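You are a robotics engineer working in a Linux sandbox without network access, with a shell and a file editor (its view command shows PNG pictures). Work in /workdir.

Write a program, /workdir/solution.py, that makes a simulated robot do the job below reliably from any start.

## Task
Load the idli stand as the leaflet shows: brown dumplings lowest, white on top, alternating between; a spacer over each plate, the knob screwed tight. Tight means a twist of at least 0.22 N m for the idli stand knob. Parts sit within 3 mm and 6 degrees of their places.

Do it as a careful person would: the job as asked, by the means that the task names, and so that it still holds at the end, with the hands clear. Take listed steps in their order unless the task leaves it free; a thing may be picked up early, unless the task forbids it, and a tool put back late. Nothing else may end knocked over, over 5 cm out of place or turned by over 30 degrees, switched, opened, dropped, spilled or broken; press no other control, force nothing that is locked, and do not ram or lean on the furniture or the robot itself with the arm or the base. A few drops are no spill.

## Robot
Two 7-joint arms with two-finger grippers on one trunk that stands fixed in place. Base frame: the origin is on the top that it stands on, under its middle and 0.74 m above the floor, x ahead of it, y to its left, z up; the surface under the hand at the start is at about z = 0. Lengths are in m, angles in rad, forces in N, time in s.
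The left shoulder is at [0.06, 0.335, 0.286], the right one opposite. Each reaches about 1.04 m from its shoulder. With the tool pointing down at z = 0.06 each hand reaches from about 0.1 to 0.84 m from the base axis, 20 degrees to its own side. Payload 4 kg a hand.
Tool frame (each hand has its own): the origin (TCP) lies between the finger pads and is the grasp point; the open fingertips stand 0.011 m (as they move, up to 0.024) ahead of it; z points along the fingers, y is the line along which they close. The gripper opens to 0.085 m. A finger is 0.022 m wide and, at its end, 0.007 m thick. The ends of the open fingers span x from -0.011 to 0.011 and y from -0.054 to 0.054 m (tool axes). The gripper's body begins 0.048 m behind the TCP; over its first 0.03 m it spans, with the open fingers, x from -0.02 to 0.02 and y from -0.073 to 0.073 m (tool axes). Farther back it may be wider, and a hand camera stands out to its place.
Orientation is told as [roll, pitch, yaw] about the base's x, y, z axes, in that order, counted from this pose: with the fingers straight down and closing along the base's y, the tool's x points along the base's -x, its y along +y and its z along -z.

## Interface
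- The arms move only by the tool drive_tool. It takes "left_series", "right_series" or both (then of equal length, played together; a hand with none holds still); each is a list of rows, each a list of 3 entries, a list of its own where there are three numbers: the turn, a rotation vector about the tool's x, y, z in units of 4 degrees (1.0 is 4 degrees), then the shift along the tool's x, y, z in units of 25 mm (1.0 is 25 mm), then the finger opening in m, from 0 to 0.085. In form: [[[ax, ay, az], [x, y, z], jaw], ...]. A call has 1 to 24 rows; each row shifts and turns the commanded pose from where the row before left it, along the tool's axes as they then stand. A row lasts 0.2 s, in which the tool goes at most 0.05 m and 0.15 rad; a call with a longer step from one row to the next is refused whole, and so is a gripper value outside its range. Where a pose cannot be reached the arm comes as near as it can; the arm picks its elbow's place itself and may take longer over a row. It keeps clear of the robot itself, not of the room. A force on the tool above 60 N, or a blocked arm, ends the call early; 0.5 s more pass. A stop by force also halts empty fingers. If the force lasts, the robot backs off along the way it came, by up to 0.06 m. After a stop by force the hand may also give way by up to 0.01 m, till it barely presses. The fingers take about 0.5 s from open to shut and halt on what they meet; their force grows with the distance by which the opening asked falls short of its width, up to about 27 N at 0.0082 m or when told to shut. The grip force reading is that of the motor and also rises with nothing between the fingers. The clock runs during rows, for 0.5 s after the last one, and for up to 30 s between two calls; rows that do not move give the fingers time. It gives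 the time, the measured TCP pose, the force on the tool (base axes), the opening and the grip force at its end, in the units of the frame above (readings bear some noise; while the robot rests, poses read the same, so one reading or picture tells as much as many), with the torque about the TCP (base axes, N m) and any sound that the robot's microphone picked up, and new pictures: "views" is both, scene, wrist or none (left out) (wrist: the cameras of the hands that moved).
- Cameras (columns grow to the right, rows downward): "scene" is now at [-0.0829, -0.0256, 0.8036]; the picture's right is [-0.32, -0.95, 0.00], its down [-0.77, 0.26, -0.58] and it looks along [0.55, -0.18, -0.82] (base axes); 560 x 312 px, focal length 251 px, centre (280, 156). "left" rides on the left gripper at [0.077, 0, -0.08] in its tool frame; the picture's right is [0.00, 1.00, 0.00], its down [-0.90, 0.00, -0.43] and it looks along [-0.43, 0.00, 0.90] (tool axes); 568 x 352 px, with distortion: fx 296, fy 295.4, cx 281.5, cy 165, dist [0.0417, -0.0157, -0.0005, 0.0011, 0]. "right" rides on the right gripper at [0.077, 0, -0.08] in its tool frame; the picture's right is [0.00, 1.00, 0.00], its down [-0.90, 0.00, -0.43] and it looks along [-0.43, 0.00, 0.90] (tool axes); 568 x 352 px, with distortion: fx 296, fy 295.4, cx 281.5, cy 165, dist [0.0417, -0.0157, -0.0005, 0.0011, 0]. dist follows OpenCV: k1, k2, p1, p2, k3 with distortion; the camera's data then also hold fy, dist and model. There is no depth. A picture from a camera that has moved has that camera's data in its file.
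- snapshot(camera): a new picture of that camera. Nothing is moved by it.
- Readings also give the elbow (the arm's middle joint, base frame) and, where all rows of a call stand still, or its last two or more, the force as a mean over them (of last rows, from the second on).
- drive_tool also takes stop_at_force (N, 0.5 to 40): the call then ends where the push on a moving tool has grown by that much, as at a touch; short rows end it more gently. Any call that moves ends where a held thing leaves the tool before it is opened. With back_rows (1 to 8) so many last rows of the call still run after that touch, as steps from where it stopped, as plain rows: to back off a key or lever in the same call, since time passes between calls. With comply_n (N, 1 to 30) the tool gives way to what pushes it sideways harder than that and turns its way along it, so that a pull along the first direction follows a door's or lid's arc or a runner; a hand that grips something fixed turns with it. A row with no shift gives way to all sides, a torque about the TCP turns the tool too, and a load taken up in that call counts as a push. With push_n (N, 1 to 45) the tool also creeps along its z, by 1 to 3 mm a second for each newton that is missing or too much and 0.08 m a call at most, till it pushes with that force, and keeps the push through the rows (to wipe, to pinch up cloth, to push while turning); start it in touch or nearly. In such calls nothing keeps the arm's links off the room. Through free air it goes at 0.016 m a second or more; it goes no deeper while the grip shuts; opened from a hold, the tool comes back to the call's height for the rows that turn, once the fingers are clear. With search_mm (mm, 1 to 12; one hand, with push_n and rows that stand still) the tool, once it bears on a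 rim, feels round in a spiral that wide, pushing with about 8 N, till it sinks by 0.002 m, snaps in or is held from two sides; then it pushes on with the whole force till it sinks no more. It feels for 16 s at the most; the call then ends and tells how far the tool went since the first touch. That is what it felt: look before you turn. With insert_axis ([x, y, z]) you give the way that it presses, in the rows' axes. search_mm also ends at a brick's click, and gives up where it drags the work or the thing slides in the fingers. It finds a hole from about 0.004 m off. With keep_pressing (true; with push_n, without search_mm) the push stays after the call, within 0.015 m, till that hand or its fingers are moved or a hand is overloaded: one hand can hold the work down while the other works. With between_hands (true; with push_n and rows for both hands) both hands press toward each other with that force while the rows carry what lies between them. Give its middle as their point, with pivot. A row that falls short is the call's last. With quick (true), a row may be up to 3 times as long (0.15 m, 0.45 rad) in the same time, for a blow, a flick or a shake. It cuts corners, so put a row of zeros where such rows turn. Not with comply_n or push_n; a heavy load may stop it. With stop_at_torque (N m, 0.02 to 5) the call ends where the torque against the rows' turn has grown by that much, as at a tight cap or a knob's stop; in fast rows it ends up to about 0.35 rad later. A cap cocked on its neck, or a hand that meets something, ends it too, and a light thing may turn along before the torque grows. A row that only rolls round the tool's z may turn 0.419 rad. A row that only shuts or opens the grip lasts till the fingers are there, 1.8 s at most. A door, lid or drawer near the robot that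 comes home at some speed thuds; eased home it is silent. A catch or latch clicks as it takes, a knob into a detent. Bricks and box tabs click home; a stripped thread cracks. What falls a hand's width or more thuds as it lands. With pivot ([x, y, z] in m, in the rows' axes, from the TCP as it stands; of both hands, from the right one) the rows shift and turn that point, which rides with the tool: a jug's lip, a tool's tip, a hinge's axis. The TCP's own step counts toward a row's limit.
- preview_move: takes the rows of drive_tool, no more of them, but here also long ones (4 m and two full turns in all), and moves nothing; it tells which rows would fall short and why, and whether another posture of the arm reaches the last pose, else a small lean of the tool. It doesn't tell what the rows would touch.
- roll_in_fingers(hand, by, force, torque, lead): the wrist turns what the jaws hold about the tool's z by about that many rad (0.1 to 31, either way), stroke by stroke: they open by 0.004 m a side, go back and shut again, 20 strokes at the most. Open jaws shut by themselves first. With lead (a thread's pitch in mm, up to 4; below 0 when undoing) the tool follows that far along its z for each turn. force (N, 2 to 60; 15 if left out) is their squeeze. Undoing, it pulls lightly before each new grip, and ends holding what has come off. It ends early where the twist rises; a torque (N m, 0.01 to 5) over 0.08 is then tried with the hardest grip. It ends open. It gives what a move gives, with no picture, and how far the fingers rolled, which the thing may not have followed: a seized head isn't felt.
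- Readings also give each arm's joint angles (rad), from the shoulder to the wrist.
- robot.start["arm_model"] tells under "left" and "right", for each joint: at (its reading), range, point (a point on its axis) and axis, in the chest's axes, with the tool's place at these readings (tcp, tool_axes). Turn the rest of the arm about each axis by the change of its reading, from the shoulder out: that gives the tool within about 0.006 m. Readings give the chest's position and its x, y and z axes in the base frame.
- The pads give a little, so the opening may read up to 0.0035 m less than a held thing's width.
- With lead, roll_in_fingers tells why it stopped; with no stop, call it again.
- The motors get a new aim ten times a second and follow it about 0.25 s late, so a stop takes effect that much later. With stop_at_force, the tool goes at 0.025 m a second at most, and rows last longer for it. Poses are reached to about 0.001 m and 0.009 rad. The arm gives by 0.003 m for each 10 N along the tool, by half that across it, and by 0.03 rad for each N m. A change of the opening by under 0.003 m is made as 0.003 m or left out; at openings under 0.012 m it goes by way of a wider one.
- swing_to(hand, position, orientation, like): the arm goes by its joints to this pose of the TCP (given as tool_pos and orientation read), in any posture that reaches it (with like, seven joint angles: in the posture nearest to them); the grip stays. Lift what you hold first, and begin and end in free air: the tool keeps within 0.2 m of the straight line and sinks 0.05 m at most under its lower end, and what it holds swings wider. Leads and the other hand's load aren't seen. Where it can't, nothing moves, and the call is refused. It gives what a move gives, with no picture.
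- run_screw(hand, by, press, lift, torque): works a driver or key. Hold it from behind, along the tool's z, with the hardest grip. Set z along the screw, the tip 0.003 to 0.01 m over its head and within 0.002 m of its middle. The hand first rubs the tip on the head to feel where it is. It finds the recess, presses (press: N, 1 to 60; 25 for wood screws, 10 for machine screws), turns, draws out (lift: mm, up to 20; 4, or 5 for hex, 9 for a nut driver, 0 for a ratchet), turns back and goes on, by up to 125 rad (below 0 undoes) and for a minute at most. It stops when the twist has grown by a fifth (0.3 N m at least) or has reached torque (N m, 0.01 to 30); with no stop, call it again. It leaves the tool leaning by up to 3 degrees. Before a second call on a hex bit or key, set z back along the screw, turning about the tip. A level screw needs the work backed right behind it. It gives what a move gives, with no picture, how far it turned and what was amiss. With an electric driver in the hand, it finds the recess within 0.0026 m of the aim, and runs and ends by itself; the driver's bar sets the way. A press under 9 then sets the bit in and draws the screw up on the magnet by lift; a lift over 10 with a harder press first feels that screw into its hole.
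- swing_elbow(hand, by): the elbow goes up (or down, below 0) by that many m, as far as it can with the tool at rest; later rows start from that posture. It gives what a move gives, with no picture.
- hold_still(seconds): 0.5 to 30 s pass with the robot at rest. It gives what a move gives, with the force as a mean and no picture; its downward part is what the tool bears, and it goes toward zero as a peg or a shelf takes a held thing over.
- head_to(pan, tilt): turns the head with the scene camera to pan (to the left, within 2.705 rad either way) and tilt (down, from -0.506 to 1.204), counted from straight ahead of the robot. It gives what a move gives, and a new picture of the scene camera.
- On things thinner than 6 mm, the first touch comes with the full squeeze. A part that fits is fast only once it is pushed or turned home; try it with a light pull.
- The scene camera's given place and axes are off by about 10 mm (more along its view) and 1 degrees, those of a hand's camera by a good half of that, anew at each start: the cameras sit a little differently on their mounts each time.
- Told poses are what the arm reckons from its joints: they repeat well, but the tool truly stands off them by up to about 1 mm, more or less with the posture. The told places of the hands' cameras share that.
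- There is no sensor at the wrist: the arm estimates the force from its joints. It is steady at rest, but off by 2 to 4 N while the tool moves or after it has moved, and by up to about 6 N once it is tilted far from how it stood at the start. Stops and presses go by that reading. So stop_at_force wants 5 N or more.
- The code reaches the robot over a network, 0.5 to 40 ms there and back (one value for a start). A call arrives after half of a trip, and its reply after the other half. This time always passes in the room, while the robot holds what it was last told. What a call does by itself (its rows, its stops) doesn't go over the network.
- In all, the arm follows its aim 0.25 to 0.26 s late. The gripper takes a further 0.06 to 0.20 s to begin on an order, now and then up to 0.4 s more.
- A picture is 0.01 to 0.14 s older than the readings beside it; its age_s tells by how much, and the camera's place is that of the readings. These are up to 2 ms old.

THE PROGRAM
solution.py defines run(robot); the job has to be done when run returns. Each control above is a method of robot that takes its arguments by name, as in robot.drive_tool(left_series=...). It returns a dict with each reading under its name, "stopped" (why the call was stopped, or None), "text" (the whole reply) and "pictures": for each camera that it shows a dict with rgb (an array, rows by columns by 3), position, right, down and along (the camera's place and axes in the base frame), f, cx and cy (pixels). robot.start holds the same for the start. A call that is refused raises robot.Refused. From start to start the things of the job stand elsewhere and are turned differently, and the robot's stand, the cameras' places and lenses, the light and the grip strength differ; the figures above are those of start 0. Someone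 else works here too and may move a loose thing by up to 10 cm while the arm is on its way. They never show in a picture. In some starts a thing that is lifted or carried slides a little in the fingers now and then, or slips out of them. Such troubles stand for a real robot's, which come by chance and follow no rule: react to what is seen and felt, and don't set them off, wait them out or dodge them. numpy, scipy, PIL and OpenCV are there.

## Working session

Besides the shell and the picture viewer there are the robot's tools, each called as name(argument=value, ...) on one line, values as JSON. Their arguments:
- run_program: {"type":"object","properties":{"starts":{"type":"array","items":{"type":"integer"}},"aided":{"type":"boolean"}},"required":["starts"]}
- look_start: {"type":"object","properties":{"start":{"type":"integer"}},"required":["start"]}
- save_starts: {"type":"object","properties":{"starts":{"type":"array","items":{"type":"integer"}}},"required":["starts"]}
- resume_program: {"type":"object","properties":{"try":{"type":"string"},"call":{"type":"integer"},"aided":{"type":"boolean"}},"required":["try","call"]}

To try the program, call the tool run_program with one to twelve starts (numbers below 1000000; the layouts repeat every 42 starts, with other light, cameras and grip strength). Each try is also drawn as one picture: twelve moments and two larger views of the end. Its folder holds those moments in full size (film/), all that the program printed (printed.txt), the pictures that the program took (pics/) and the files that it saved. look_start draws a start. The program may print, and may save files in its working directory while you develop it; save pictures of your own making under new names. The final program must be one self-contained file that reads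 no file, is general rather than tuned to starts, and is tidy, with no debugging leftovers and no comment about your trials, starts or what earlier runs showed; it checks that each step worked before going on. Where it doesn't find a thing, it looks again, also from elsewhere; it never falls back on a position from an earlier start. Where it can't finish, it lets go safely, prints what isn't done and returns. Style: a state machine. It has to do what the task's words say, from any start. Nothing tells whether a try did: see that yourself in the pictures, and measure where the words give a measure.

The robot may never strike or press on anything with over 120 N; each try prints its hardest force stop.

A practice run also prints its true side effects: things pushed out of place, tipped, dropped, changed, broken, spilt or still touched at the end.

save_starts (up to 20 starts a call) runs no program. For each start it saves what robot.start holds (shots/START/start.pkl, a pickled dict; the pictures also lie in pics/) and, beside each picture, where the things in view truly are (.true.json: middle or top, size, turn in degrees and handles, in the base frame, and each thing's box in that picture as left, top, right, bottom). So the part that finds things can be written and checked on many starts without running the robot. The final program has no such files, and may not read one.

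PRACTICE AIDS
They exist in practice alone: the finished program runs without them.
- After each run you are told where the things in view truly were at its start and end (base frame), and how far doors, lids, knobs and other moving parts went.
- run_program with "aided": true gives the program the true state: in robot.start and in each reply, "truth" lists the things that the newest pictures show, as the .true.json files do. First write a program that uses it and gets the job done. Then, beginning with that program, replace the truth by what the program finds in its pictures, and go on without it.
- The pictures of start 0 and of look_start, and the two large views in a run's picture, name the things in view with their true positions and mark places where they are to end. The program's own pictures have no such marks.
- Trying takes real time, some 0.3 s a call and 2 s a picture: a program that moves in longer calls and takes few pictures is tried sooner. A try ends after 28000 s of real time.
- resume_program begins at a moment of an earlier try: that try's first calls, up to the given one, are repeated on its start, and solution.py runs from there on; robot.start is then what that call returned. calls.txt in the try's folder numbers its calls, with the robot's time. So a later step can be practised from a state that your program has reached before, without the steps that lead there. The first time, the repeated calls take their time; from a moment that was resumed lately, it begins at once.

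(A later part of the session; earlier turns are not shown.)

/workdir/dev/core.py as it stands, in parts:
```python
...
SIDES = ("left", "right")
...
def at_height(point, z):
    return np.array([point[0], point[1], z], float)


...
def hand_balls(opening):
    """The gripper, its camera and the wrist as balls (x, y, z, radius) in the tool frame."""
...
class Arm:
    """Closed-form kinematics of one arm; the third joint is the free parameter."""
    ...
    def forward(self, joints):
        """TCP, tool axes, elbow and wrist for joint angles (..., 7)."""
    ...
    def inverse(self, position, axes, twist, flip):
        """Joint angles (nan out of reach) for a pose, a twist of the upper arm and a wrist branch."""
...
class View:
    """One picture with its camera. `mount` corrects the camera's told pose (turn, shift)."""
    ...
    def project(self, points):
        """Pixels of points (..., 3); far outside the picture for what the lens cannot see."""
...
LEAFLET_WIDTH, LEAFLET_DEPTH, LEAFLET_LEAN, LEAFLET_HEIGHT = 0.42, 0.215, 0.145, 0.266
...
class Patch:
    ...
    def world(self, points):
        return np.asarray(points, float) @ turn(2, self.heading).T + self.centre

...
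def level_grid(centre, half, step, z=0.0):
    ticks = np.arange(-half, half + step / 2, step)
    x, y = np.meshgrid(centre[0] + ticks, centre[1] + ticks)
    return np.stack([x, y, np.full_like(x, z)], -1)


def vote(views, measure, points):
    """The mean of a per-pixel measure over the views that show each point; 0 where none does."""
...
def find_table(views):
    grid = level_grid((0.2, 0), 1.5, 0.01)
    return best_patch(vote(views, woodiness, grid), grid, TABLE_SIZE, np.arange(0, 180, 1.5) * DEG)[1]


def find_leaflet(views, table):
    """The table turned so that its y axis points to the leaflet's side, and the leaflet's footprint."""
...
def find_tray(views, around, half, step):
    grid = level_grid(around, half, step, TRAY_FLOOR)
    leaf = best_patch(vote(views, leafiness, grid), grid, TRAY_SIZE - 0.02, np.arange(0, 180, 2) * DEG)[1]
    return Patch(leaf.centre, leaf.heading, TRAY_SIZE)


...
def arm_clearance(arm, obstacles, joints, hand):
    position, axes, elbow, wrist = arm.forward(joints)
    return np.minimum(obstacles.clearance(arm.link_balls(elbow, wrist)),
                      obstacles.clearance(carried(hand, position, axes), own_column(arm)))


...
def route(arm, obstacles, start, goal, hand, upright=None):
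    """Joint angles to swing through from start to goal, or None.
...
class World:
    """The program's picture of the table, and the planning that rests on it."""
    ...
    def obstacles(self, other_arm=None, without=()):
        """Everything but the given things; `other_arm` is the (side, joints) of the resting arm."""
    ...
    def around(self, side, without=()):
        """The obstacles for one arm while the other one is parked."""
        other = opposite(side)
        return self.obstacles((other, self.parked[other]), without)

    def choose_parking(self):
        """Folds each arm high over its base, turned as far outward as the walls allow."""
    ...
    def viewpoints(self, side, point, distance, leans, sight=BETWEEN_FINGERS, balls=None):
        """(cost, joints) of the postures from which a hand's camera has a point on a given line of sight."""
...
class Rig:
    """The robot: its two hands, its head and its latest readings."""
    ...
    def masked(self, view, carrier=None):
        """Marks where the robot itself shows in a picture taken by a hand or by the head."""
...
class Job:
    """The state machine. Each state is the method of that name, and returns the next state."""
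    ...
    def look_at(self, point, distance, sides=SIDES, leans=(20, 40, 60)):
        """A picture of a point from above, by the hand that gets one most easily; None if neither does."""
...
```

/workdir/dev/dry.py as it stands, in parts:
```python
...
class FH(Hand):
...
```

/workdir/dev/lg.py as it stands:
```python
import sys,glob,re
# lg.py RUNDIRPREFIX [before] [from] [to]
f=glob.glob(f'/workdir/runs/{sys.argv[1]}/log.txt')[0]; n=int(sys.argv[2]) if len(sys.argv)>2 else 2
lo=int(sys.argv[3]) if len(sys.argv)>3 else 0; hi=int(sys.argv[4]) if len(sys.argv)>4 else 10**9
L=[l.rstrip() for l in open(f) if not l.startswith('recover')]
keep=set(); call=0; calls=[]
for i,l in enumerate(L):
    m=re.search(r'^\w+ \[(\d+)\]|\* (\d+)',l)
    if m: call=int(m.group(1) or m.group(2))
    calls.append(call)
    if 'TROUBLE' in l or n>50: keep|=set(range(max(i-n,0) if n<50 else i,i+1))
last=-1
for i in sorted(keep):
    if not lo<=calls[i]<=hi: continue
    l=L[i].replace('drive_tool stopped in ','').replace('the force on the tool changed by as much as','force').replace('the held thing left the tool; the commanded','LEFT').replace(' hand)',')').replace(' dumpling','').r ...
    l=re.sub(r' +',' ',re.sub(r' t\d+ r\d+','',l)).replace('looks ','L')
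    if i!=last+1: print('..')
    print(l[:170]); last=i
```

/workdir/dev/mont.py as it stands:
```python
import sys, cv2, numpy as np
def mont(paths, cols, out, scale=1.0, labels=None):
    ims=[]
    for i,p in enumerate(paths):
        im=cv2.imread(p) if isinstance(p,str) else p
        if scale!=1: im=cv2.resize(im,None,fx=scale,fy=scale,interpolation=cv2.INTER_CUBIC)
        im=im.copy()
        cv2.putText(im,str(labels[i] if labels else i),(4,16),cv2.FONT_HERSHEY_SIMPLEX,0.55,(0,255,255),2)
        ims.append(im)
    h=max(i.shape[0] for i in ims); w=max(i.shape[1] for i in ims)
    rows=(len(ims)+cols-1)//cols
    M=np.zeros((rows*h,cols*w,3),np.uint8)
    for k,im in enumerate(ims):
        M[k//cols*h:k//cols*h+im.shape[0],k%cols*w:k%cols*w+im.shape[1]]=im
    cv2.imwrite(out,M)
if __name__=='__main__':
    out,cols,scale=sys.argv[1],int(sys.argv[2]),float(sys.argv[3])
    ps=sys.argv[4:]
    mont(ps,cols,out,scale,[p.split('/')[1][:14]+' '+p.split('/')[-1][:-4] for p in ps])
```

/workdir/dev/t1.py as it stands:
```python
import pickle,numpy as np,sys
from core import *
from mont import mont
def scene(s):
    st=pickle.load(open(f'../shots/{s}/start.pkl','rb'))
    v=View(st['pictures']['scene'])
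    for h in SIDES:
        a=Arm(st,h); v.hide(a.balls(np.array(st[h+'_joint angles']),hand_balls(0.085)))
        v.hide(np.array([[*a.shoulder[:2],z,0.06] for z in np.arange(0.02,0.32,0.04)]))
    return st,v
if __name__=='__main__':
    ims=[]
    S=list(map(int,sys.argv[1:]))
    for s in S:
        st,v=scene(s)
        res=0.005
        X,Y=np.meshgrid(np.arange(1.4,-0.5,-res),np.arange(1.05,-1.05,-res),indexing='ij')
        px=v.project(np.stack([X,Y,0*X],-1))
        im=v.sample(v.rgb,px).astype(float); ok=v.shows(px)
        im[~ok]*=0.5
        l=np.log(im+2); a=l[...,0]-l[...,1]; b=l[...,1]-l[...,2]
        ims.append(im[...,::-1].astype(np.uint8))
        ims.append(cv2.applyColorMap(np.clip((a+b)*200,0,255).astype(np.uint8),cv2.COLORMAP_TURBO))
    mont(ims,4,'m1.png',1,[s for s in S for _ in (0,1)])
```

```bash
cd /workdir; cat src/e_room.py src/f_things.py; cat dev/w.py
```

```text
# ---------------------------------------------------------------- the room

TABLE_SIZE = np.array([1.35, 0.87])
LEAFLET_WIDTH, LEAFLET_DEPTH, LEAFLET_LEAN, LEAFLET_HEIGHT = 0.42, 0.215, 0.145, 0.266
TRAY_SIZE, TRAY_FLOOR, TRAY_RIM = np.array([0.292, 0.224]), 0.004, 0.013


@dataclass
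class Patch:
    """A rectangle lying level: its middle, the heading of its length, its length and width."""
    centre: np.ndarray
    heading: float
    size: np.ndarray

    def local(self, points):
        return (np.asarray(points) - self.centre) @ turn(2, self.heading)

    def world(self, points):
        return np.asarray(points, float) @ turn(2, self.heading).T + self.centre

    def inset(self, points):
        """How far inside the rectangle the points are; negative outside."""
        return (self.size / 2 - np.abs(self.local(points)[..., :2])).min(-1)


def level_grid(centre, half, step, z=0.0):
    ticks = np.arange(-half, half + step / 2, step)
    x, y = np.meshgrid(centre[0] + ticks, centre[1] + ticks)
    return np.stack([x, y, np.full_like(x, z)], -1)


def vote(views, measure, points):
    """The mean of a per-pixel measure over the views that show each point; 0 where none does."""
    total, weight = np.zeros(points.shape[:-1]), np.zeros(points.shape[:-1])
    for view in views:
        pixels = view.project(points)
        shown = view.shows(pixels)
        total += shown * view.sample(measure(view), pixels)
        weight += shown
    return total / np.maximum(weight, 1)


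def best_patch(score, grid, size, headings):
    """The rectangle of this size that collects most of a score given on a level grid."""
    step = grid[0, 1, 0] - grid[0, 0, 0]
    middle = (len(score) - 1) / 2
    box = tuple(int(n) for n in 2 * np.round(size / step / 2 - 0.5) + 1)
    best = (-np.inf, None)
    for heading in headings:
        spin = cv2.getRotationMatrix2D((middle, middle), heading / DEG, 1)
        turned = cv2.warpAffine(score.astype(np.float32), spin, score.shape)
        _, value, _, cell = cv2.minMaxLoc(cv2.boxFilter(turned, -1, box, borderType=cv2.BORDER_CONSTANT))
        if value > best[0]:
            centre = grid.mean((0, 1)) + turn(2, heading) @ np.r_[(np.array(cell) - middle) * step, 0]
            best = (value, Patch(at_height(centre, 0), heading, size))
    return best


def woodiness(view):
    """From -0.4 on grey things to 1 on the table's top."""
    return np.clip((view.warmth - np.percentile(view.warmth, 12) - 0.26) / 0.15, -0.4, 1).astype(np.float32)


def leafiness(view):
    """From -1 to 1 on the green leaf of the tray."""
    return np.clip((-view.redness - 0.07) / 0.08, -1, 1)


def find_table(views):
    grid = level_grid((0.2, 0), 1.5, 0.01)
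    return best_patch(vote(views, woodiness, grid), grid, TABLE_SIZE, np.arange(0, 180, 1.5) * DEG)[1]


def find_leaflet(views, table):
    """The table turned so that its y axis points to the leaflet's side, and the leaflet's footprint."""
    across = np.linspace(-1, 1, 21) * LEAFLET_WIDTH / 2
    sheet = np.array([(x, LEAFLET_LEAN * s, LEAFLET_HEIGHT * s) for x in across for s in (0.04, 0.12, 0.2, 0.3)])
    before = np.array([(x, -0.012, 0) for x in across])
    beside = np.array([(side * (LEAFLET_WIDTH / 2 + out), LEAFLET_LEAN * s, LEAFLET_HEIGHT * s)
                       for side in (-1, 1) for out in (0.012, 0.03) for s in np.linspace(0, 0.3, 8)])
    points = np.vstack([sheet, before, beside])
    weights = np.r_[np.full(len(sheet), -1.0), np.full(len(before), 2.0), np.full(len(beside), 1.0)]
    feet = np.array([(x, table.size[1] / 2 - LEAFLET_DEPTH + y, 0)
                     for x in np.arange(-0.45, 0.45, 0.01) for y in np.arange(-0.04, 0.041, 0.005)])
    options = []
    for heading in (table.heading, table.heading + np.pi):
        turned = Patch(table.centre, heading, table.size)
        scores = vote(views, woodiness, turned.world(feet[:, None] + points)) @ weights
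        options.append((scores.max(), turned, feet[scores.argmax()]))
    _, table, foot = max(options, key=lambda option: option[0])
    centre = table.world(foot + [0, LEAFLET_DEPTH / 2, 0])
    return table, Patch(centre, table.heading, np.array([LEAFLET_WIDTH, LEAFLET_DEPTH]))


def refine_leaflet(views, leaflet):
    """Moves the leaflet's footprint until the sheet's lower edges lie where wood turns to paper."""
    half, foot = LEAFLET_WIDTH / 2, -LEAFLET_DEPTH / 2
    edges = [((x, foot, 0), (0, 1, 0)) for x in np.linspace(-half, half, 20)]
    edges += [((side * half, foot + LEAFLET_LEAN * s, LEAFLET_HEIGHT * s), (-side, 0, 0))
              for side in (-1, 1) for s in np.linspace(0.03, 0.3, 5)]
    points, inward = np.array(edges, float).swapaxes(0, 1)
    shifts = level_grid((0, 0), 0.036, 0.003).reshape(-1, 1, 3)
    best = (6.0, leaflet)
    for heading in leaflet.heading + np.arange(-3, 3.1) * DEG:
        turned = Patch(leaflet.centre, heading, leaflet.size)
        steps = np.zeros((len(shifts), len(points)))
        for view in views:
            paper, wood = (view.project(turned.world(shifts + points + side * inward)) for side in (0.003, -0.003))
            step = view.sample(view.light - view.warmth, paper) - view.sample(view.light - view.warmth, wood)
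            steps += np.clip(step, 0, 1.2) * view.shows(paper) * view.shows(wood)
        scores = steps.sum(1)
        if scores.max() > best[0]:
            best = (scores.max(), Patch(turned.world(shifts[scores.argmax(), 0]), heading, leaflet.size))
    return best[1]


def find_tray(views, around, half, step):
    grid = level_grid(around, half, step, TRAY_FLOOR)
    leaf = best_patch(vote(views, leafiness, grid), grid, TRAY_SIZE - 0.02, np.arange(0, 180, 2) * DEG)[1]
    return Patch(leaf.centre, leaf.heading, TRAY_SIZE)


# ---------------------------------------------------------------- the parts

PLATE_FACE, HUB_TOP, HUB_RADIUS, BORE_RADIUS = 0.012, 0.026, 0.011, 0.0045
WELL_CIRCLE, WELL_FLOOR = 0.046, 0.002
COLLAR_TOP, ROD_TOP, ROD_RADIUS, TIER = 0.022, 0.163, 0.004, 0.044
ROD_SHOULDER = 0.152        # above it the rod is a thinner thread
STEAM_HOLES = np.vstack([ring(0.052, PLATE_FACE, 4), ring(0.064, PLATE_FACE, 4, 6 * DEG),
                         ring(0.064, PLATE_FACE, 4, -6 * DEG)])


@dataclass(frozen=True)
class Kind:
    """A kind of part: its shape and how it is held."""
    name: str
    profile: tuple          # (radius, height) points of its outline, from the base up
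    rough: float            # how far the true outline strays from that
    width: float            # between the fingers when held
    clear: float            # the opening with which the fingers go round it
    bite: float             # how far above its base the fingers end
    leans: tuple            # leans of the tool in degrees, the best first
    rests: tuple = ()       # tilts in degrees at which it lies when it has toppled

    @property
    def radius(self):
        return max(r for r, _ in self.profile)

    @property
    def waist(self):
        """The height at which it is widest."""
        return float(np.mean([z for r, z in self.profile if r == self.radius]))

    @property
    def height(self):
        return self.profile[-1][1]


DUMPLING = dict(profile=((0.011, 0), (0.0160, 0.005), (0.0178, 0.012), (0.0158, 0.019), (0.009, 0.027), (0.001, 0.033)),
                rough=0.0007, width=0.035, clear=0.048, bite=0.0075, leans=(0, 10, -10, 20, -20, 30, -30, 40, 50),
                rests=(73, 92, 135))
PLATE = Kind("plate", ((0.066, 0), (0.082, PLATE_FACE - 0.001), (0.082, PLATE_FACE), (HUB_RADIUS, HUB_TOP)),
             0.0001, 0.022, 0.044, 0.0147, (40, 47, 34, 54, 61, 68))
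SPACER = Kind("spacer", ((0.011, 0), (0.011, 0.018)),
              0.0001, 0.022, 0.042, 0.003, (40, 47, 34, 54, 61, 20, 0, -20, 68), (90,))
KNOB = Kind("knob", ((0.0105, 0), (0.018, 0.014), (0.018, 0.025), (0.016, 0.027)),
            0.0005, 0.0355, 0.054, 0.008, (0, 20, -20, 40, -35, 55, 66), (62, 90, 180))
BROWN = Kind("brown dumpling", **DUMPLING)
WHITE = Kind("white dumpling", **DUMPLING)
STAND = Kind("stand", ((0.062, 0), (0.062, 0.003), (HUB_RADIUS, COLLAR_TOP)), 0.0001, 0.008, 0.040, 0.130, (47, 54, 61))
DUMPLINGS = (BROWN, WHITE)


@dataclass(eq=False)
class Thing:
    """One part: the middle of its base and its own axes. A plate's x axis points to steam holes."""
    kind: Kind
    at: np.ndarray
    axes: np.ndarray = field(default_factory=lambda: np.eye(3))
    doubt: bool = False     # whether it has fallen, and has not been looked at closely since
    credit: int = 1         # how many pictures may fail to show it before it counts as gone

    @property
    def yaw(self):
        return bearing((0, 0), self.axes[:, 0])

    @property
    def tilt(self):
        return float(np.arccos(np.clip(self.axes[2, 2], -1, 1)))

    @property
    def middle(self):
        return self.place(self.kind.waist * UP)

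    @property
    def bottom(self):
        """The height of its lowest point."""
        sine = np.sin(self.tilt)
        return self.at[2] + min(z * self.axes[2, 2] - radius * sine for radius, z in self.kind.profile)

    @property
    def upset(self):
        """Whether it has toppled, or may have."""
        return self.doubt or self.tilt > 30 * DEG

    def place(self, points):
        """Points of the part's own frame, in the frame that the part is given in."""
        return self.at + points @ self.axes.T

    def moved(self, motion):
        """The part after a shift (first three numbers) and a turn about its middle (last three)."""
        spin = rotation(motion[3:])
        return Thing(self.kind, self.middle + motion[:3] + spin @ (self.at - self.middle), spin @ self.axes)

    def seen_from(self, position, axes):
        return Thing(self.kind, (self.at - position) @ axes, axes.T @ self.axes)

    def carried_to(self, position, axes):
        return Thing(self.kind, position + axes @ self.at, axes @ self.axes)

    def skin(self, count=72):
        """Points on its surface, in its own frame."""
        return np.vstack([ring(radius, z, count) for radius, z in self.kind.profile])

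    def posts(self):
        """Upright cylinders (x, y, radius, top) that hold it."""
        x, y, z = self.at
        if self.kind is PLATE:
            return [(x, y, PLATE.radius, z + PLATE_FACE), (x, y, HUB_RADIUS, z + HUB_TOP)]
        if self.kind is STAND:
            return [(x, y, STAND.radius, 0.008), (x, y, 0.035, 0.016), (x, y, HUB_RADIUS, COLLAR_TOP),
                    (x, y, ROD_RADIUS, ROD_TOP)]
        points = self.place(self.skin(12))
        return [(*self.middle[:2], np.hypot(*(points - self.middle)[:, :2].T).max(), points[:, 2].max())]

    def balls(self):
        """Balls that hold it, for when it is carried."""
        if self.kind is PLATE:
            rim = np.vstack([ring(0.071, 0.008, 16), ring(0.035, 0.008, 6)])
            return np.c_[self.place(rim), np.full(len(rim), 0.012)]
        if self.kind is STAND:
            return np.c_[self.place(ring(0.052, 0.010, 12)), np.full(12, 0.010)]
        return np.array([[*self.middle, self.kind.radius + 0.002]])


def well_of(plate, index):
    return plate.place(ring(WELL_CIRCLE, WELL_FLOOR, 4, 45 * DEG)[index])


def resting(kind, middle, floor, tilt=0.0, heading=0.0):
    """A part that lies on a floor, tilted toward a heading."""
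    part = Thing(kind, np.zeros(3), turn(2, heading) @ turn(1, tilt))
    part.at = at_height(middle - part.middle, floor - part.bottom)
    return part


def finger_drop(kind, lean):
    """How far below the TCP the fingers' lowest corner is while they hold this kind of part."""
    return fingertip(kind.width) * np.cos(lean) + 0.011 * np.abs(np.sin(lean))


def grip_offset(kind, heading, lean):
    """From the middle of a part's base to the TCP, with the pads' lowest corner on the part's axis."""
    axes = tool_axes(heading, lean)
    corner = -0.011 * np.clip(lean / (35 * DEG), -1, 1)
    offset = -axes[..., 0] * corner - axes[..., 2] * fingertip(kind.width)
    offset[..., 2] = kind.bite + finger_drop(kind, lean)
    return offset
import pickle as _pk, time as _tm, traceback as _tb
_KINDS={'idli stand foot':STAND,'idli plate':PLATE,'brass spacer':SPACER,'ragi dumpling':BROWN,'rice dumpling':WHITE}
def _thing(t):
    k=_KINDS[t['name']]; th=Thing(k,at_height(t['centre'],0 if k is STAND else t['centre'][2]-k.height/2),turn(2,np.radians(t['yaw']))); th.raw=t; return th
def run(robot):
    np.set_printoptions(precision=1,suppress=True,linewidth=200)
    log=open('log.txt','w',buffering=1); looks=[]; G={'truth':[],'state':'','calls':0}; t0=_tm.time()
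    def L(*a): print(*a,file=log)
    def mm(v): return (np.asarray(v)*1e3).round(1)
    def err(th):
        c=[t for t in G['truth'] if t.kind is th.kind]
        if not c: return 'n/a'
        t=min(c,key=lambda t:np.linalg.norm(t.at-th.at))
        return f"{mm(th.at-t.at)}"+(f" yaw{wrap(th.yaw-t.yaw,np.pi/2)/DEG:.1f}" if th.kind is PLATE else '')+f" tilt{th.tilt/DEG:.0f}/{t.raw['tilt']}"
    class R:
        Refused=robot.Refused; start=robot.start
        def __getattr__(s,name):
            def f(**kw):
                r=getattr(robot,name)(**kw); G['calls']+=1
                if r.get('truth') is not None: G['truth']=[_thing(t) for t in r['truth'] if t['name'] in _KINDS]; G['raw']=r['truth']
                x=[l[:100] for l in r.get('text','').split('\n') if 'heard' in l or 'went since' in l]
                if name=='swing_to' and np.linalg.norm(np.array(r[kw['hand']+'_tool_pos'])-kw['position'])>0.004: L('     swing off',G['calls'],mm(np.array(r[kw['hand']+'_tool_pos'])-kw['position']),np.round(kw['like'],2).tolist(),r[kw['hand']+'_joint angles'],r['text'][:150])
                if r.get('stopped') or x:
                    h=job.hand; L('     *',G['calls'],name,(r.get('stopped') or '')[:75],x or '',mm(r[h.side+'_tool_pos']),'F',r[h.side+'_ft_force'],'Tz',r[h.side+'_wrist_torque'][2],'w',r[h.side+'_width'],r[h.side+'_grasp_force'])
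                return r
            return f
    job=Job(R()); W=job.world
    _look=Hand.look
    def look(h):
        v=_look(h); looks.append(dict(pic=v.picture,pose=h.pose,width=h.width,side=h.side,mount=h.mount,truth=G.get('raw'),state=G['state'],done=job.done,hidden=cv2.imencode('.png',v.hidden)[1],
            load=h.load and (h.load.kind.name,h.load.at.copy(),h.load.axes.copy()),things=[(t.kind.name,t.at.copy(),t.axes.copy(),t in W.stack) for t in W.things()]))
        looks[-1]['pic']=dict(v.picture,rgb=cv2.imencode('.png',v.rgb)[1]); return v
    Hand.look=look
    _cl=Job.check_load
    def cl(s,v):
        a=s.hand.held; ok=_cl(s,v); L('   load',len(looks)-1,ok,'before',err(a),'after',err(s.hand.held),'w',s.hand.width,s.hand.reading('grasp_force')); return ok
    Job.check_load=cl
    _cal=globals()['calibrate']
    def cal(v,s):
        m,sc=_cal(v,s); L('   mount',(m[:3]/DEG).round(2).tolist(),mm(m[3:]),'scatter %.2f'%sc,[len(x.holes) for x in s]); return m,sc
    globals()['calibrate']=cal
    _th=Job.take_hold
    def th(h,k):
        if job.plan and G['state']=='pick': L('   part err',err(job.plan.part))
        _th(h,k); L('   hold',h.width,h.reading('grasp_force'))
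    Job.take_hold=staticmethod(th)
    _lg=job.let_go
    def lg(o):
        if G['state']=='fill':
            T=[t for t in G['truth'] if t.kind is PLATE and abs(t.at[2]-W.top().at[2])<0.004]
            if T: G['well']=min((well_of(T[0],i) for i in range(4)),key=lambda w:gap(w,job.goal().at))
        _lg(o)
    job.let_go=lg
    _sg=job.sight_goal
    def sg(v):
        s=_sg(v)
        if s and s.thing.kind in DUMPLINGS: L('   seen off',mm(s.thing.at-job.goal().at)[:2],'%.1f'%(gap(s.thing.at,job.goal().at)*1e3),'sup %.2f shown %.2f pleats %.2f'%(s.support,s.shown,pleats(v,s.thing)))
        return s
    job.sight_goal=sg
    def wrapstate(name):
        f=getattr(job,name)
        def g():
            G['state']=name; n=len(looks); c=G['calls']
            try: r=f()
            except Trouble as e: L(f'{name} [{c}] looks {n}-{len(looks)-1} TROUBLE {e}',[(t.kind.name,mm(t.at).tolist(),t.raw['tilt']) for t in G['truth'] if t.raw['tilt']>2]); raise
            p=job.plan; x=''
            if name=='choose' and p: x=f'#{job.done} {p.part.kind.name} {p.side} lean {p.pick_lean/DEG:.0f}/{p.place_lean/DEG:.0f} cost {p.cost:.1f} from {mm(p.part.at)} to {mm(p.goal.at)} -> {r.name}'
            if name in('aim','carry','locate') and W.stand: x='top err '+err(W.top())
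            if name=='inspect': t=W.loose[-1]; x=f'{t.kind.name} {mm(t.middle)} '+err(Thing(t.kind,t.middle-t.kind.waist*UP,t.axes))
            if name=='thread': x='plate/spacer '+str(mm(job.hand.pose[0]))
            if name=='check' and r is State.CHOOSE and W.stack:
                t=W.stack[-1]; x='goal-truth '+err(t)+' top '+err(W.top())
                D=[d for d in G['truth'] if d.kind is t.kind and np.linalg.norm(d.at-t.at)<0.012]
                P=[q for q in G['truth'] if q.kind is PLATE and abs(q.at[2]-W.top().at[2])<0.004]
                if t.kind in DUMPLINGS and D and P: x+=f" INWELL {min(gap(D[0].at,well_of(P[0],i)) for i in range(4))*1e3:.1f}" 
            if name=='survey': x=f'table {mm(W.table.centre)} {W.table.heading/DEG:.0f} leaflet {mm(W.leaflet.centre)} tray {mm(W.tray.centre)} {W.tray.heading/DEG:.0f}'
            if name=='search': x=f'lacking {[W.lacking(k) for k in SUPPLY]}'
            if x or name not in('pick','set_down','fill'): L(f'{name} [{c}] looks {n}-{len(looks)-1} t{job.rig.state["t"]:.0f} r{_tm.time()-t0:.0f}',x)
            return r
        setattr(job,name,g)
    for st in State:
        if st is not State.END: wrapstate(st.name.lower())
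    try: job.run()
    except Exception: print(_tb.format_exc()[-900:]); L(_tb.format_exc())
    finally: _pk.dump(looks,open('looks.pkl','wb'))
    print('tilted',[(t.kind.name,mm(t.at).tolist(),t.raw['tilt']) for t in G['truth'] if t.raw['tilt']>2])
    print('done',job.done,'troubles',job.troubles,'real',round(_tm.time()-t0))
```

```bash
cd /workdir/dev; python3 lg.py 043_start46 99 | head -30; ls ../runs/043_start46 ../runs/043_start46/pics | head -30; cat dry.py; cat lay.py
```

```text
survey [0] L0--1 TROUBLE neither hand can look at the tray []
survey [8] L0--1 TROUBLE neither hand can look at the tray []
survey [14] L0--1 TROUBLE neither hand can look at the tray []
survey [20] L0--1 TROUBLE neither hand can look at the tray []
survey [26] L0--1 TROUBLE neither hand can look at the tray []
survey [32] L0--1 TROUBLE neither hand can look at the tray []
survey [38] L0--1 TROUBLE neither hand can look at the tray []
survey [44] L0--1 TROUBLE neither hand can look at the tray []
survey [50] L0--1 TROUBLE neither hand can look at the tray []
survey [56] L0--1 TROUBLE neither hand can look at the tray []
survey [62] L0--1 TROUBLE neither hand can look at the tray []
survey [68] L0--1 TROUBLE neither hand can look at the tray []
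survey [74] L0--1 TROUBLE neither hand can look at the tray []
give_up [80] L0--1
../runs/043_start46:
calls.txt
film
film.png
log.txt
looks.pkl
pics
printed.txt
solution.py

../runs/043_start46/pics:
000_left.json
000_left.png
000_right.json
000_right.png
000_scene.json
000_scene.png
001_scene.json
001_scene.png
004_scene.json
004_scene.png
005_scene.json
005_scene.png
006_scene.json
006_scene.png
010_scene.json
010_scene.png
013_scene.json
013_scene.png
014_scene.json
import sys,time,os
os.environ['OMP_NUM_THREADS']='1'; os.environ['OPENBLAS_NUM_THREADS']='1'
sys.path.insert(0,'/workdir/dev'); os.chdir('/workdir/dev')
from lay import *
np.set_printoptions(precision=3,suppress=True,linewidth=200)
class FH(Hand):
    def __init__(s,side,arm,j): s.side=side; s.arm=arm; s.j=j; s.load=None; s.mount=np.zeros(6); s.w=0.085; s.swings=0
    joints=property(lambda s:s.j); pose=property(lambda s:s.arm.forward(s.j)[:2]); width=property(lambda s:s.w)
    def swing(s,j): s.j=j; s.swings+=1
def cached(s):
    f=f'/tmp/lay{s}.pkl'
    if not os.path.exists(f):
        st,W=world(s); pickle.dump(({k:st[k] for k in('arm_model','chest position')},[(p.centre,p.heading,p.size) for p in(W.table,W.leaflet,W.tray)],[(t.kind.name,t.at,t.axes) for t in W.loose+[W.stand]]),open(f,'wb'))
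    st,P,T=pickle.load(open(f,'rb')); W=World({h:Arm(st,h) for h in SIDES}); K={k.name:k for k in(PLATE,SPACER,KNOB,BROWN,WHITE,STAND)}
    W.table,W.leaflet,W.tray=[Patch(*p) for p in P]; T=[Thing(K[n],a,x) for n,a,x in T]; W.stand=T[-1]; W.loose=T[:-1]
    W.choose_parking()
    D=[t for t in W.loose if t.kind in DUMPLINGS]
    P=W.tray.local([t.at for t in D])[:,:2]; G=np.c_[(np.round(P[:,0]/0.0685-0.5)+0.5),np.round(P[:,1]/0.0685)]*0.0685
    W.tray.centre=W.tray.world(np.r_[(P-G).mean(0)+0.003,0])
    for x in (-1.5,-0.5,0.5,1.5):
        for y in (-1,0,1):
            p=W.tray.world((x*0.0685,y*0.0685,0.004))
            if all(gap(p,t.at)>0.035 for t in D): W.loose.append(Thing(BROWN if W.lacking(BROWN)>0 else WHITE,p))
    rng=np.random.default_rng(s); made=[]
    for k in (PLATE,SPACER,KNOB):
        while W.lacking(k)>0:
            t=Thing(k,W.stand.at.copy()); S=np.array(W.free_spots(t,t.at,40)); S=S[W.table.local(S)[:,1]<0.15]; t.at=S[rng.integers(len(S))]; W.loose.append(t); made.append(k.name)
    return W,made
def mk(s):
    W,made=cached(s); job=Job.__new__(Job)
    class R: pass
    job.rig=R(); job.rig.hands={h:FH(h,W.arms[h],W.parked[h]) for h in SIDES}
    job.world=W; job.hand=job.rig.hands['right']; job.plan=None; job.done=job.tries=job.fumbles=job.troubles=0; job.hints=[]; job.forget=lambda p:None; job.written_off=99; job.unsure=job.astray=job.tight=False
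    return job,made
def dry(s,verbose=False):
    job,made=mk(s); W=job.world; t0=time.time(); out=[]; worst=0; sides=''
    while job.done<len(RECIPE) and job.tries<3 and len(out)<8:
        try:
            t1=time.time(); job.choose(); p=job.plan
            if verbose: print(job.done,p.part.kind.name,p.side,round(p.pick_lean/DEG),round(p.cost,1),p.part.at,p.goal.at,round(time.time()-t1,1))
            job.travel(p.side,p.pick_joints); h=job.hand
            pos,ax=h.pose; h.load=p.part.seen_from(pos-W.hover(p.part)*UP,ax); h.w=p.part.kind.width
            if p.part is W.stand: W.stand.at=p.goal.at; out.append('stand'); h.load=None; h.w=.085; h.j=p.place_joints; continue
            W.loose.remove(p.part)
            try: job.travel(p.side,p.place_joints)
            except Trouble: W.loose.append(p.part); raise
            finally: h.load=None; h.w=0.085
            worst=max(worst,p.cost); sides+=p.side[0]
            if job.building(): W.stack.append(p.goal); job.done+=1; job.tries=0
            else: W.loose.append(p.goal); out.append(f'stage#{job.done}:{p.part.kind.name[:5]}')
        except Trouble as e: job.tries+=1; out.append(f'!#{job.done}:{str(e)[:14]}')
    print(s,'OK ' if job.done==len(RECIPE) else 'FAIL',f'{time.time()-t0:.0f}s worst {worst:.1f} sw {sum(h.swings for h in job.rig.hands.values())}',sides,W.stand.at[:2],*out,made or '',flush=True)
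if __name__=='__main__':
    A=[int(a) for a in sys.argv[1:] if a.isdigit()]
    if 'v' in sys.argv: dry(A[0],True)
    else:
        from multiprocessing import Pool
        with Pool(2) as P: P.map(dry,A or range(30),1)
import json,pickle,numpy as np
from core import *
from p1 import KINDS,from_truth
from t1 import scene
def layout(s):
    th={}
    for c in ('scene','left','right'):
        for t in json.load(open(f'/workdir/shots/{s}/pics/000_{c}.true.json'))['things']:
            if t['name'] in KINDS: th[(t['name'],tuple(t['centre']))]=t
    return [from_truth(t) for t in th.values()]
def world(s):
    st,v=scene(s)
    W=World({h:Arm(st,h) for h in SIDES})
    T=find_table([v]); W.table,W.leaflet=find_leaflet([v],T)
    if s==23:
        W.table=Patch(T.centre,np.pi,T.size); W.leaflet=Patch(W.table.world([0.05,0.322,0]),np.pi,W.leaflet.size)
    g=level_grid((0.3,0),0.8,0.005,0.004)
    W.tray=best_patch(vote([v],leafiness,g)+0.5,g,TRAY_SIZE-0.02,np.arange(0,180,2)*DEG)[1]; W.tray.size=TRAY_SIZE
    L=layout(s); W.stand=[t for t in L if t.kind is STAND][0]; W.loose=[t for t in L if t.kind is not STAND]
    W.choose_parking()
    return st,W
if __name__=='__main__':
    P=[]
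    for s in range(30):
        st,W=world(s); S=W.stand.at
        P+=[W.table.local(t.at) for t in W.things()]
        print(s,'stand',S[:2],'tab',W.table.local(S)[:2].round(2),'hd %4.0f'%(W.table.heading/DEG),'sp',sorted(round(gap(t.at,S),3) for t in W.loose if t.kind is SPACER),'pl',round(min(gap(t.at,S) for t in W.loose if t.kind is PLATE),3),'tray',round(-W.tray.inset(S),3),'leaf',round(-W.leaflet.inset(S),3),'minleaf',round(min(-W.leaflet.inset(t.at)-t.kind.radius for t in W.things()),3),'hz',st['left_tool_pos'][2],st['right_tool_pos'][2])
    P=np.array(P); print(P.min(0),P.max(0))
```

```bash
cd /workdir/dev; cat t1.py | head -30; head -12 ../runs/043_start46/calls.txt | cut -c1-250; cat ../runs/043_start46/pics/004_scene.json; python3 -c "
import cv2,numpy as np
P='/workdir/runs/043_start46/pics/'
I=[cv2.imread(P+f) for f in ('001_scene.png','004_scene.png','005_scene.png','006_scene.png')]
cv2.imwrite('m1.png',np.vstack([np.hstack(I[:2]),np.hstack(I[2:])]))"; cat ../src/d_view.py
```

```text
import pickle,numpy as np,sys
from core import *
from mont import mont
def scene(s):
    st=pickle.load(open(f'../shots/{s}/start.pkl','rb'))
    v=View(st['pictures']['scene'])
    for h in SIDES:
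        a=Arm(st,h); v.hide(a.balls(np.array(st[h+'_joint angles']),hand_balls(0.085)))
        v.hide(np.array([[*a.shoulder[:2],z,0.06] for z in np.arange(0.02,0.32,0.04)]))
    return st,v
if __name__=='__main__':
    ims=[]
    S=list(map(int,sys.argv[1:]))
    for s in S:
        st,v=scene(s)
        res=0.005
        X,Y=np.meshgrid(np.arange(1.4,-0.5,-res),np.arange(1.05,-1.05,-res),indexing='ij')
        px=v.project(np.stack([X,Y,0*X],-1))
        im=v.sample(v.rgb,px).astype(float); ok=v.shows(px)
        im[~ok]*=0.5
        l=np.log(im+2); a=l[...,0]-l[...,1]; b=l[...,1]-l[...,2]
        ims.append(im[...,::-1].astype(np.uint8))
        ims.append(cv2.applyColorMap(np.clip((a+b)*200,0,255).astype(np.uint8),cv2.COLORMAP_TURBO))
    mont(ims,4,'m1.png',1,[s for s in S for _ in (0,1)])
1 0.0 s snapshot
2 1.4 s drive_tool
3 2.9 s drive_tool
4 4.3 s head_to
5 6.3 s head_to
6 7.8 s head_to
7 12.8 s swing_to
8 17.2 s swing_to
9 19.8 s snapshot
10 20.7 s drive_tool
11 21.4 s drive_tool
12 22.9 s head_to
{"position": [-0.0977, -0.0525, 0.8038], "right": [-0.645, -0.7642, 0.0], "down": [-0.6217, 0.5247, -0.5815], "along": [0.4444, -0.3751, -0.8135], "f": 224.9, "cx": 280.0, "cy": 156.0, "age_s": 0.018}
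# ---------------------------------------------------------------- pictures

class View:
    """One picture with its camera. `mount` corrects the camera's told pose (turn, shift)."""

    def __init__(self, picture, mount=None):
        self.picture = picture
        self.rgb = np.ascontiguousarray(picture["rgb"])
        self.size = np.array(self.rgb.shape[1::-1])
        self.focal = np.array([picture["f"], picture.get("fy") or picture["f"]], float)
        self.centre = np.array([picture["cx"], picture["cy"]], float)
        self.dist = np.zeros(5) if picture.get("dist") is None else np.array(picture["dist"], float)
        self.hidden = np.zeros(self.rgb.shape[:2], np.uint8)
        smooth = cv2.GaussianBlur(self.rgb.astype(np.float32), (0, 0), 0.7)
        self.colour = smooth @ np.array([(1 / 3, 1 / 3, 1 / 3), (1.2, -1.2, 0), (0, 0.8, -0.8)], np.float32).T
        red, green, blue = cv2.split(np.log(smooth + 6))
        self.light = (red + green + blue) / 3
        self.redness = red - green
        self.warmth = red - blue
        self.yellowness = 2 * green - red - blue
        self.trusted = mount is not None
        self.remount(mount if self.trusted else np.zeros(6))

    @cached_property
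    def slopes(self):
        """How fast the colour changes to the right and downward, against the brightness there."""
        colour = cv2.GaussianBlur(self.colour, (0, 0), 0.8)
        return [np.gradient(colour, axis=axis) / (colour[..., :1] + 15) for axis in (1, 0)]

    def remount(self, mount):
        told = np.array([self.picture[key] for key in ("right", "down", "along")], float).T
        self.axes = told @ rotation(mount[:3])
        self.origin = np.array(self.picture["position"], float) + told @ mount[3:]

    def project(self, points):
        """Pixels of points (..., 3); far outside the picture for what the lens cannot see."""
        local = (np.asarray(points, float) - self.origin) @ self.axes
        depth = np.maximum(local[..., 2], 1e-4)
        x, y = local[..., 0] / depth, local[..., 1] / depth
        k1, k2, p1, p2, k3 = self.dist
        r2 = np.minimum(x * x + y * y, 2.0)
        scale = 1 + r2 * (k1 + r2 * (k2 + r2 * k3))
        xc, yc = np.clip(x, -2, 2), np.clip(y, -2, 2)
        u = x * scale + 2 * p1 * xc * yc + p2 * (r2 + 2 * xc * xc)
        v = y * scale + 2 * p2 * xc * yc + p1 * (r2 + 2 * yc * yc)
        return np.clip(np.stack([u, v], -1) * self.focal + self.centre, -3e3, 3e3)

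    def rays(self, pixels):
        matrix = np.array([[self.focal[0], 0, self.centre[0]], [0, self.focal[1], self.centre[1]], [0, 0, 1]])
        ideal = cv2.undistortPoints(np.array(pixels, float).reshape(-1, 1, 2), matrix, self.dist)[:, 0]
        return np.c_[ideal, np.ones(len(ideal))] @ self.axes.T

    def onto(self, pixels, z):
        """Where these pixels' rays meet the level plane at height z."""
        rays = self.rays(pixels)
        return self.origin + rays * ((z - self.origin[2]) / np.minimum(rays[:, 2], -1e-3))[:, None]

    def scale_at(self, point):
        """Pixels per metre at a point."""
        return self.focal[0] / max(float((point - self.origin) @ self.axes[:, 2]), 1e-3)

    def sample(self, image, pixels):
        """Interpolated values of an image of this view at pixels (..., 2)."""
        pixels = np.asarray(pixels, np.float32)
        grid = pixels.reshape(-1, pixels.shape[-2] if pixels.ndim > 1 else 1, 2)
        values = cv2.remap(image, grid, None, cv2.INTER_LINEAR, borderMode=cv2.BORDER_REPLICATE)
        return values.reshape(pixels.shape[:-1] + image.shape[2:])

    def shows(self, pixels):
        """Which pixels are inside the picture and not covered by the robot."""
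        inside = ((pixels >= 1) & (pixels <= self.size - 2)).all(-1)
        return inside & (self.sample(self.hidden, pixels) == 0)

    def cover(self, points):
        """Marks what a convex body with these corners covers."""
        ahead = points[(points - self.origin) @ self.axes[:, 2] > 0.01]
        if len(ahead) > 2:
            cv2.fillConvexPoly(self.hidden, cv2.convexHull(self.project(ahead).round().astype(np.int32)), 255)

    def hide(self, balls):
        """Marks what these balls cover."""
        for ball in balls:
            sight = ball[:3] - self.origin
            distance = np.linalg.norm(sight)
            if distance > 1.2 * ball[3] and sight @ self.axes[:, 2] > 0.2 * distance:
                across = np.linalg.svd(sight[None])[2][1:]
                self.cover(ball[:3] + ring(ball[3], 0, 16)[:, :2] @ across)
```

View /workdir/dev/m1.png

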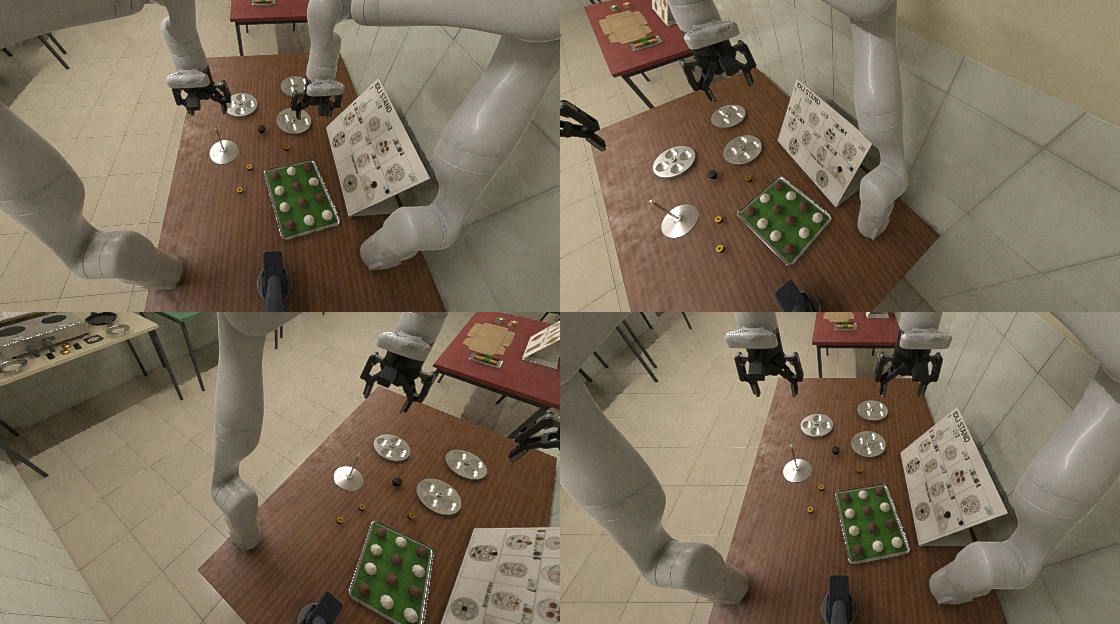

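```bash
cd /workdir/dev; cat > /tmp/s46.py <<'E'
import json,pickle,sys
from core import *
np.set_printoptions(precision=3,suppress=True,linewidth=200)
P='/workdir/runs/043_start46/pics/'
st=pickle.load(open('/workdir/shots/4/start.pkl','rb'))
V=[]
for n in ('001','004','005','006'):
    p=json.load(open(P+n+'_scene.json')); p['rgb']=cv2.imread(P+n+'_scene.png')[...,::-1]; V.append(View(p))
W=World({h:Arm(st,h) for h in SIDES})
T=find_table(V); print(T)
W.table,W.leaflet=find_leaflet(V,T); print(W.table,W.leaflet)
W.choose_parking(); print(W.parked)
tray=find_tray(V,W.table.centre,0.7,0.006); print(tray)
for s in SIDES:
    print(s,len(W.viewpoints(s,tray.centre,0.4,(20,40,60))), arm_clearance(W.arms[s],W.around(s),W.parked[s][None],hand_balls(.085)))
E
PYTHONPATH=. python3 /tmp/s46.py; cat ../runs/043_start46/printed.txt | head -20; ls ../shots
```

```text
SURVEY: neither hand can look at the tray
SURVEY: neither hand can look at the tray
SURVEY: neither hand can look at the tray
SURVEY: neither hand can look at the tray
SURVEY: neither hand can look at the tray
SURVEY: neither hand can look at the tray
SURVEY: neither hand can look at the tray
SURVEY: neither hand can look at the tray
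SURVEY: neither hand can look at the tray
SURVEY: neither hand can look at the tray
SURVEY: neither hand can look at the tray
SURVEY: neither hand can look at the tray
SURVEY: neither hand can look at the tray
Not done: plate of tier 1 and the 18 steps after it.
tilted []
done 0 troubles 13 real 137
0
1
10
11
12
13
14
15
16
17
18
19
2
20
21
22
23
24
25
26
27
28
29
3
4
5
6
7
8
9Traceback (most recent call last):
  File "/tmp/s46.py", line 2, in <module>
    from core import *
  File "/workdir/dev/core.py", line 12, in <module>
    import cv2
ModuleNotFoundError: No module named 'cv2'
```

save_starts(starts=[46,50,53])

```text
shots/46: start.pkl, pics/000_scene.true.json, pics/000_right.true.json, pics/000_left.true.json
shots/50: start.pkl, pics/000_scene.true.json, pics/000_right.true.json, pics/000_left.true.json
shots/53: start.pkl, pics/000_scene.true.json, pics/000_right.true.json, pics/000_left.true.json
```

```bash
cd /workdir/dev; echo $PYTHONPATH; cat > /workdir/dev/py <<'E'
#!/bin/bash
cd /workdir/dev; OMP_NUM_THREADS=1 OPENBLAS_NUM_THREADS=1 PYTHONPATH=/workdir/dev:$PYTHONPATH exec python3 "$@"
E
chmod +x py; sed -i 's#shots/4/#shots/46/#' /tmp/s46.py; ./py /tmp/s46.py
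```

```text
Patch(centre=array([ 0.52, -0.05,  0.  ]), heading=np.float64(0.0), size=array([1.35, 0.87]))
Patch(centre=array([ 0.52, -0.05,  0.  ]), heading=np.float64(3.141592653589793), size=array([1.35, 0.87])) Patch(centre=array([ 0.36 , -0.372,  0.   ]), heading=np.float64(3.141592653589793), size=array([0.42 , 0.215]))
{'left': array([-1.2 , -0.15,  0.  ,  1.7 ,  0.  ,  1.6 ,  0.  ]), 'right': array([-0.2 , -0.35, -0.  ,  1.9 , -0.  ,  1.6 , -0.  ])}
Patch(centre=array([ 0.258, -0.106,  0.   ]), heading=np.float64(0.17453292519943295), size=array([0.292, 0.224]))
left 76 [0.107]
right 76 [0.026]
```

```bash
cd /workdir/dev; cat >> /tmp/s46.py <<'E'
ims=[]
g=level_grid((0.2,0),1.5,0.01)
sc=vote(V,woodiness,g)
for v in V[1:]:
    im=v.rgb[...,::-1].copy()
    for p,c in ((W.table,(0,255,0)),(W.leaflet,(0,0,255)),(tray,(255,0,0))):
        x,y=p.size/2
        C=np.array([(x,y,0),(-x,y,0),(-x,-y,0),(x,-y,0),(x,y,0)])
        pts=np.vstack([np.linspace(a,b,30) for a,b in zip(C,C[1:])])
        for q in v.project(p.world(pts)): cv2.circle(im,tuple(q.round().astype(int)),1,c,-1)
    ims.append(im)
im=cv2.resize(np.clip((sc+0.4)*180,0,255).astype(np.uint8),(312,312)); im=np.dstack([im]*3); ims.append(np.hstack([im,np.zeros((312,248,3),np.uint8)]))
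cv2.imwrite('m1.png',np.vstack([np.hstack(ims[:2]),np.hstack(ims[2:])]))
for s in SIDES:
    j=np.array(st[s+'_joint angles']); a=W.arms[s]; pos,ax=a.forward(j)[:2]
    j2=a.inverse(at_height(pos,0.45),ax,j[2]*a.sign[2],np.sign(j[5]))
    o=W.obstacles()
    print(s,j2,arm_clearance(a,o,j2[None],hand_balls(.085)), route(a,o,j2,W.parked[s],hand_balls(.085)))
E
./py /tmp/s46.py | tail -4
```

```text
left 76 [0.107]
right 76 [0.026]
left [ 0.087  0.281 -0.511  1.105  0.14   1.787  2.59 ] [0.139] [array([-0.556,  0.065, -0.256,  1.403,  0.07 ,  1.693,  1.295]), array([-1.2 , -0.15,  0.  ,  1.7 ,  0.  ,  1.6 ,  0.  ])]
right [ 0.002  0.308 -0.672  1.097  0.195  1.795  2.538] [0.026] [array([-0.2 , -0.35, -0.  ,  1.9 , -0.  ,  1.6 , -0.  ])]
```

View /workdir/dev/m1.png

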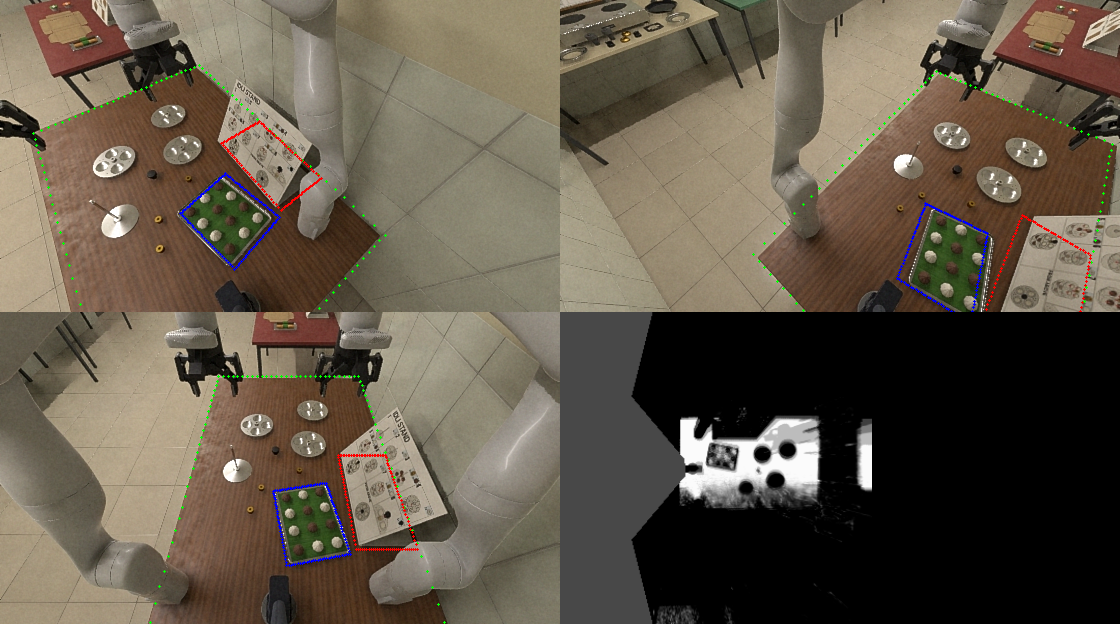

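```bash
cd /workdir/dev; cat > /tmp/s46b.py <<'E'
import json,pickle,sys
from dry import *
import core
P='/workdir/runs/043_start46/pics/'
st=pickle.load(open('/workdir/shots/46/start.pkl','rb'))
W=World({h:Arm(st,h) for h in SIDES})
job=Job.__new__(Job)
class R: pass
job.rig=R(); job.rig.hands={}
for s in SIDES:
    j=np.array(st[s+'_joint angles']); a=W.arms[s]; pos,ax=a.forward(j)[:2]
    job.rig.hands[s]=FH(s,a,a.inverse(at_height(pos,0.45),ax,j[2]*a.sign[2],np.sign(j[5]))); job.rig.hands[s].mount=None
V=[]
for n in ('001','004','005','006'):
    p=json.load(open(P+n+'_scene.json')); p['rgb']=cv2.imread(P+n+'_scene.png')[...,::-1]; V.append(Rig.masked(job.rig,View(p)))
T=find_table(V); print(T)
W.table,W.leaflet=find_leaflet(V,T); print(W.table,W.leaflet)
W.choose_parking(); print(W.parked)
tray=find_tray(V,W.table.centre,0.7,0.006); print(tray)
job.world=W; job.hand=job.rig.hands['right']
FH.look=lambda s:'pic'
_r=core.route
def r(arm,o,a,b,h,u=None):
    x=_r(arm,o,a,b,h,u); print('route',arm.side,a,b,arm_clearance(arm,o,np.array([a,b]),h),x is not None); return x
core.route=r
print(job.look_at(W.leaflet.world((0, -LEAFLET_DEPTH / 2, 0)), 0.42))
print(job.look_at(tray.centre,0.4))
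E
./py /tmp/s46b.py
```

```text
Patch(centre=array([ 0.53, -0.05,  0.  ]), heading=np.float64(0.0), size=array([1.35, 0.87]))
Patch(centre=array([ 0.53, -0.05,  0.  ]), heading=np.float64(3.141592653589793), size=array([1.35, 0.87])) Patch(centre=array([ 0.38 , -0.363,  0.   ]), heading=np.float64(3.141592653589793), size=array([0.42 , 0.215]))
{'left': array([-1.2 , -0.15,  0.  ,  1.7 ,  0.  ,  1.6 ,  0.  ]), 'right': array([-0.1 , -0.15, -0.  ,  1.7 , -0.  ,  1.6 , -0.  ])}
Patch(centre=array([ 0.259, -0.092,  0.   ]), heading=np.float64(0.13962634015954636), size=array([0.292, 0.224]))
route left [ 0.087  0.281 -0.511  1.105  0.14   1.787  2.59 ] [-1.2  -0.15  0.    1.7   0.    1.6   0.  ] [0.134 0.107] True
route right [ 0.002  0.308 -0.672  1.097  0.195  1.795  2.538] [ 0.012 -0.258 -0.     2.097 -0.2    1.004  0.594] [0.017 0.041] False
route right [ 0.002  0.308 -0.672  1.097  0.195  1.795  2.538] [ 0.029 -0.245 -0.35   2.072  0.116  1.005 -0.604] [0.017 0.04 ] False
route right [ 0.002  0.308 -0.672  1.097  0.195  1.795  2.538] [-0.2   -0.111 -0.     1.988 -0.359  1.174  1.372] [0.017 0.03 ] False
None
route right [ 0.002  0.308 -0.672  1.097  0.195  1.795  2.538] [ 0.03  -0.243 -0.35   2.138 -0.431  1.082  1.194] [0.017 0.04 ] False
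route right [ 0.002  0.308 -0.672  1.097  0.195  1.795  2.538] [ 0.088 -0.296 -0.35   2.167 -0.404  1.034  0.956] [0.017 0.039] False
route right [ 0.002  0.308 -0.672  1.097  0.195  1.795  2.538] [ 0.795  0.213  0.35   1.718 -0.32   1.481  2.42 ] [0.017 0.03 ] False
None
```

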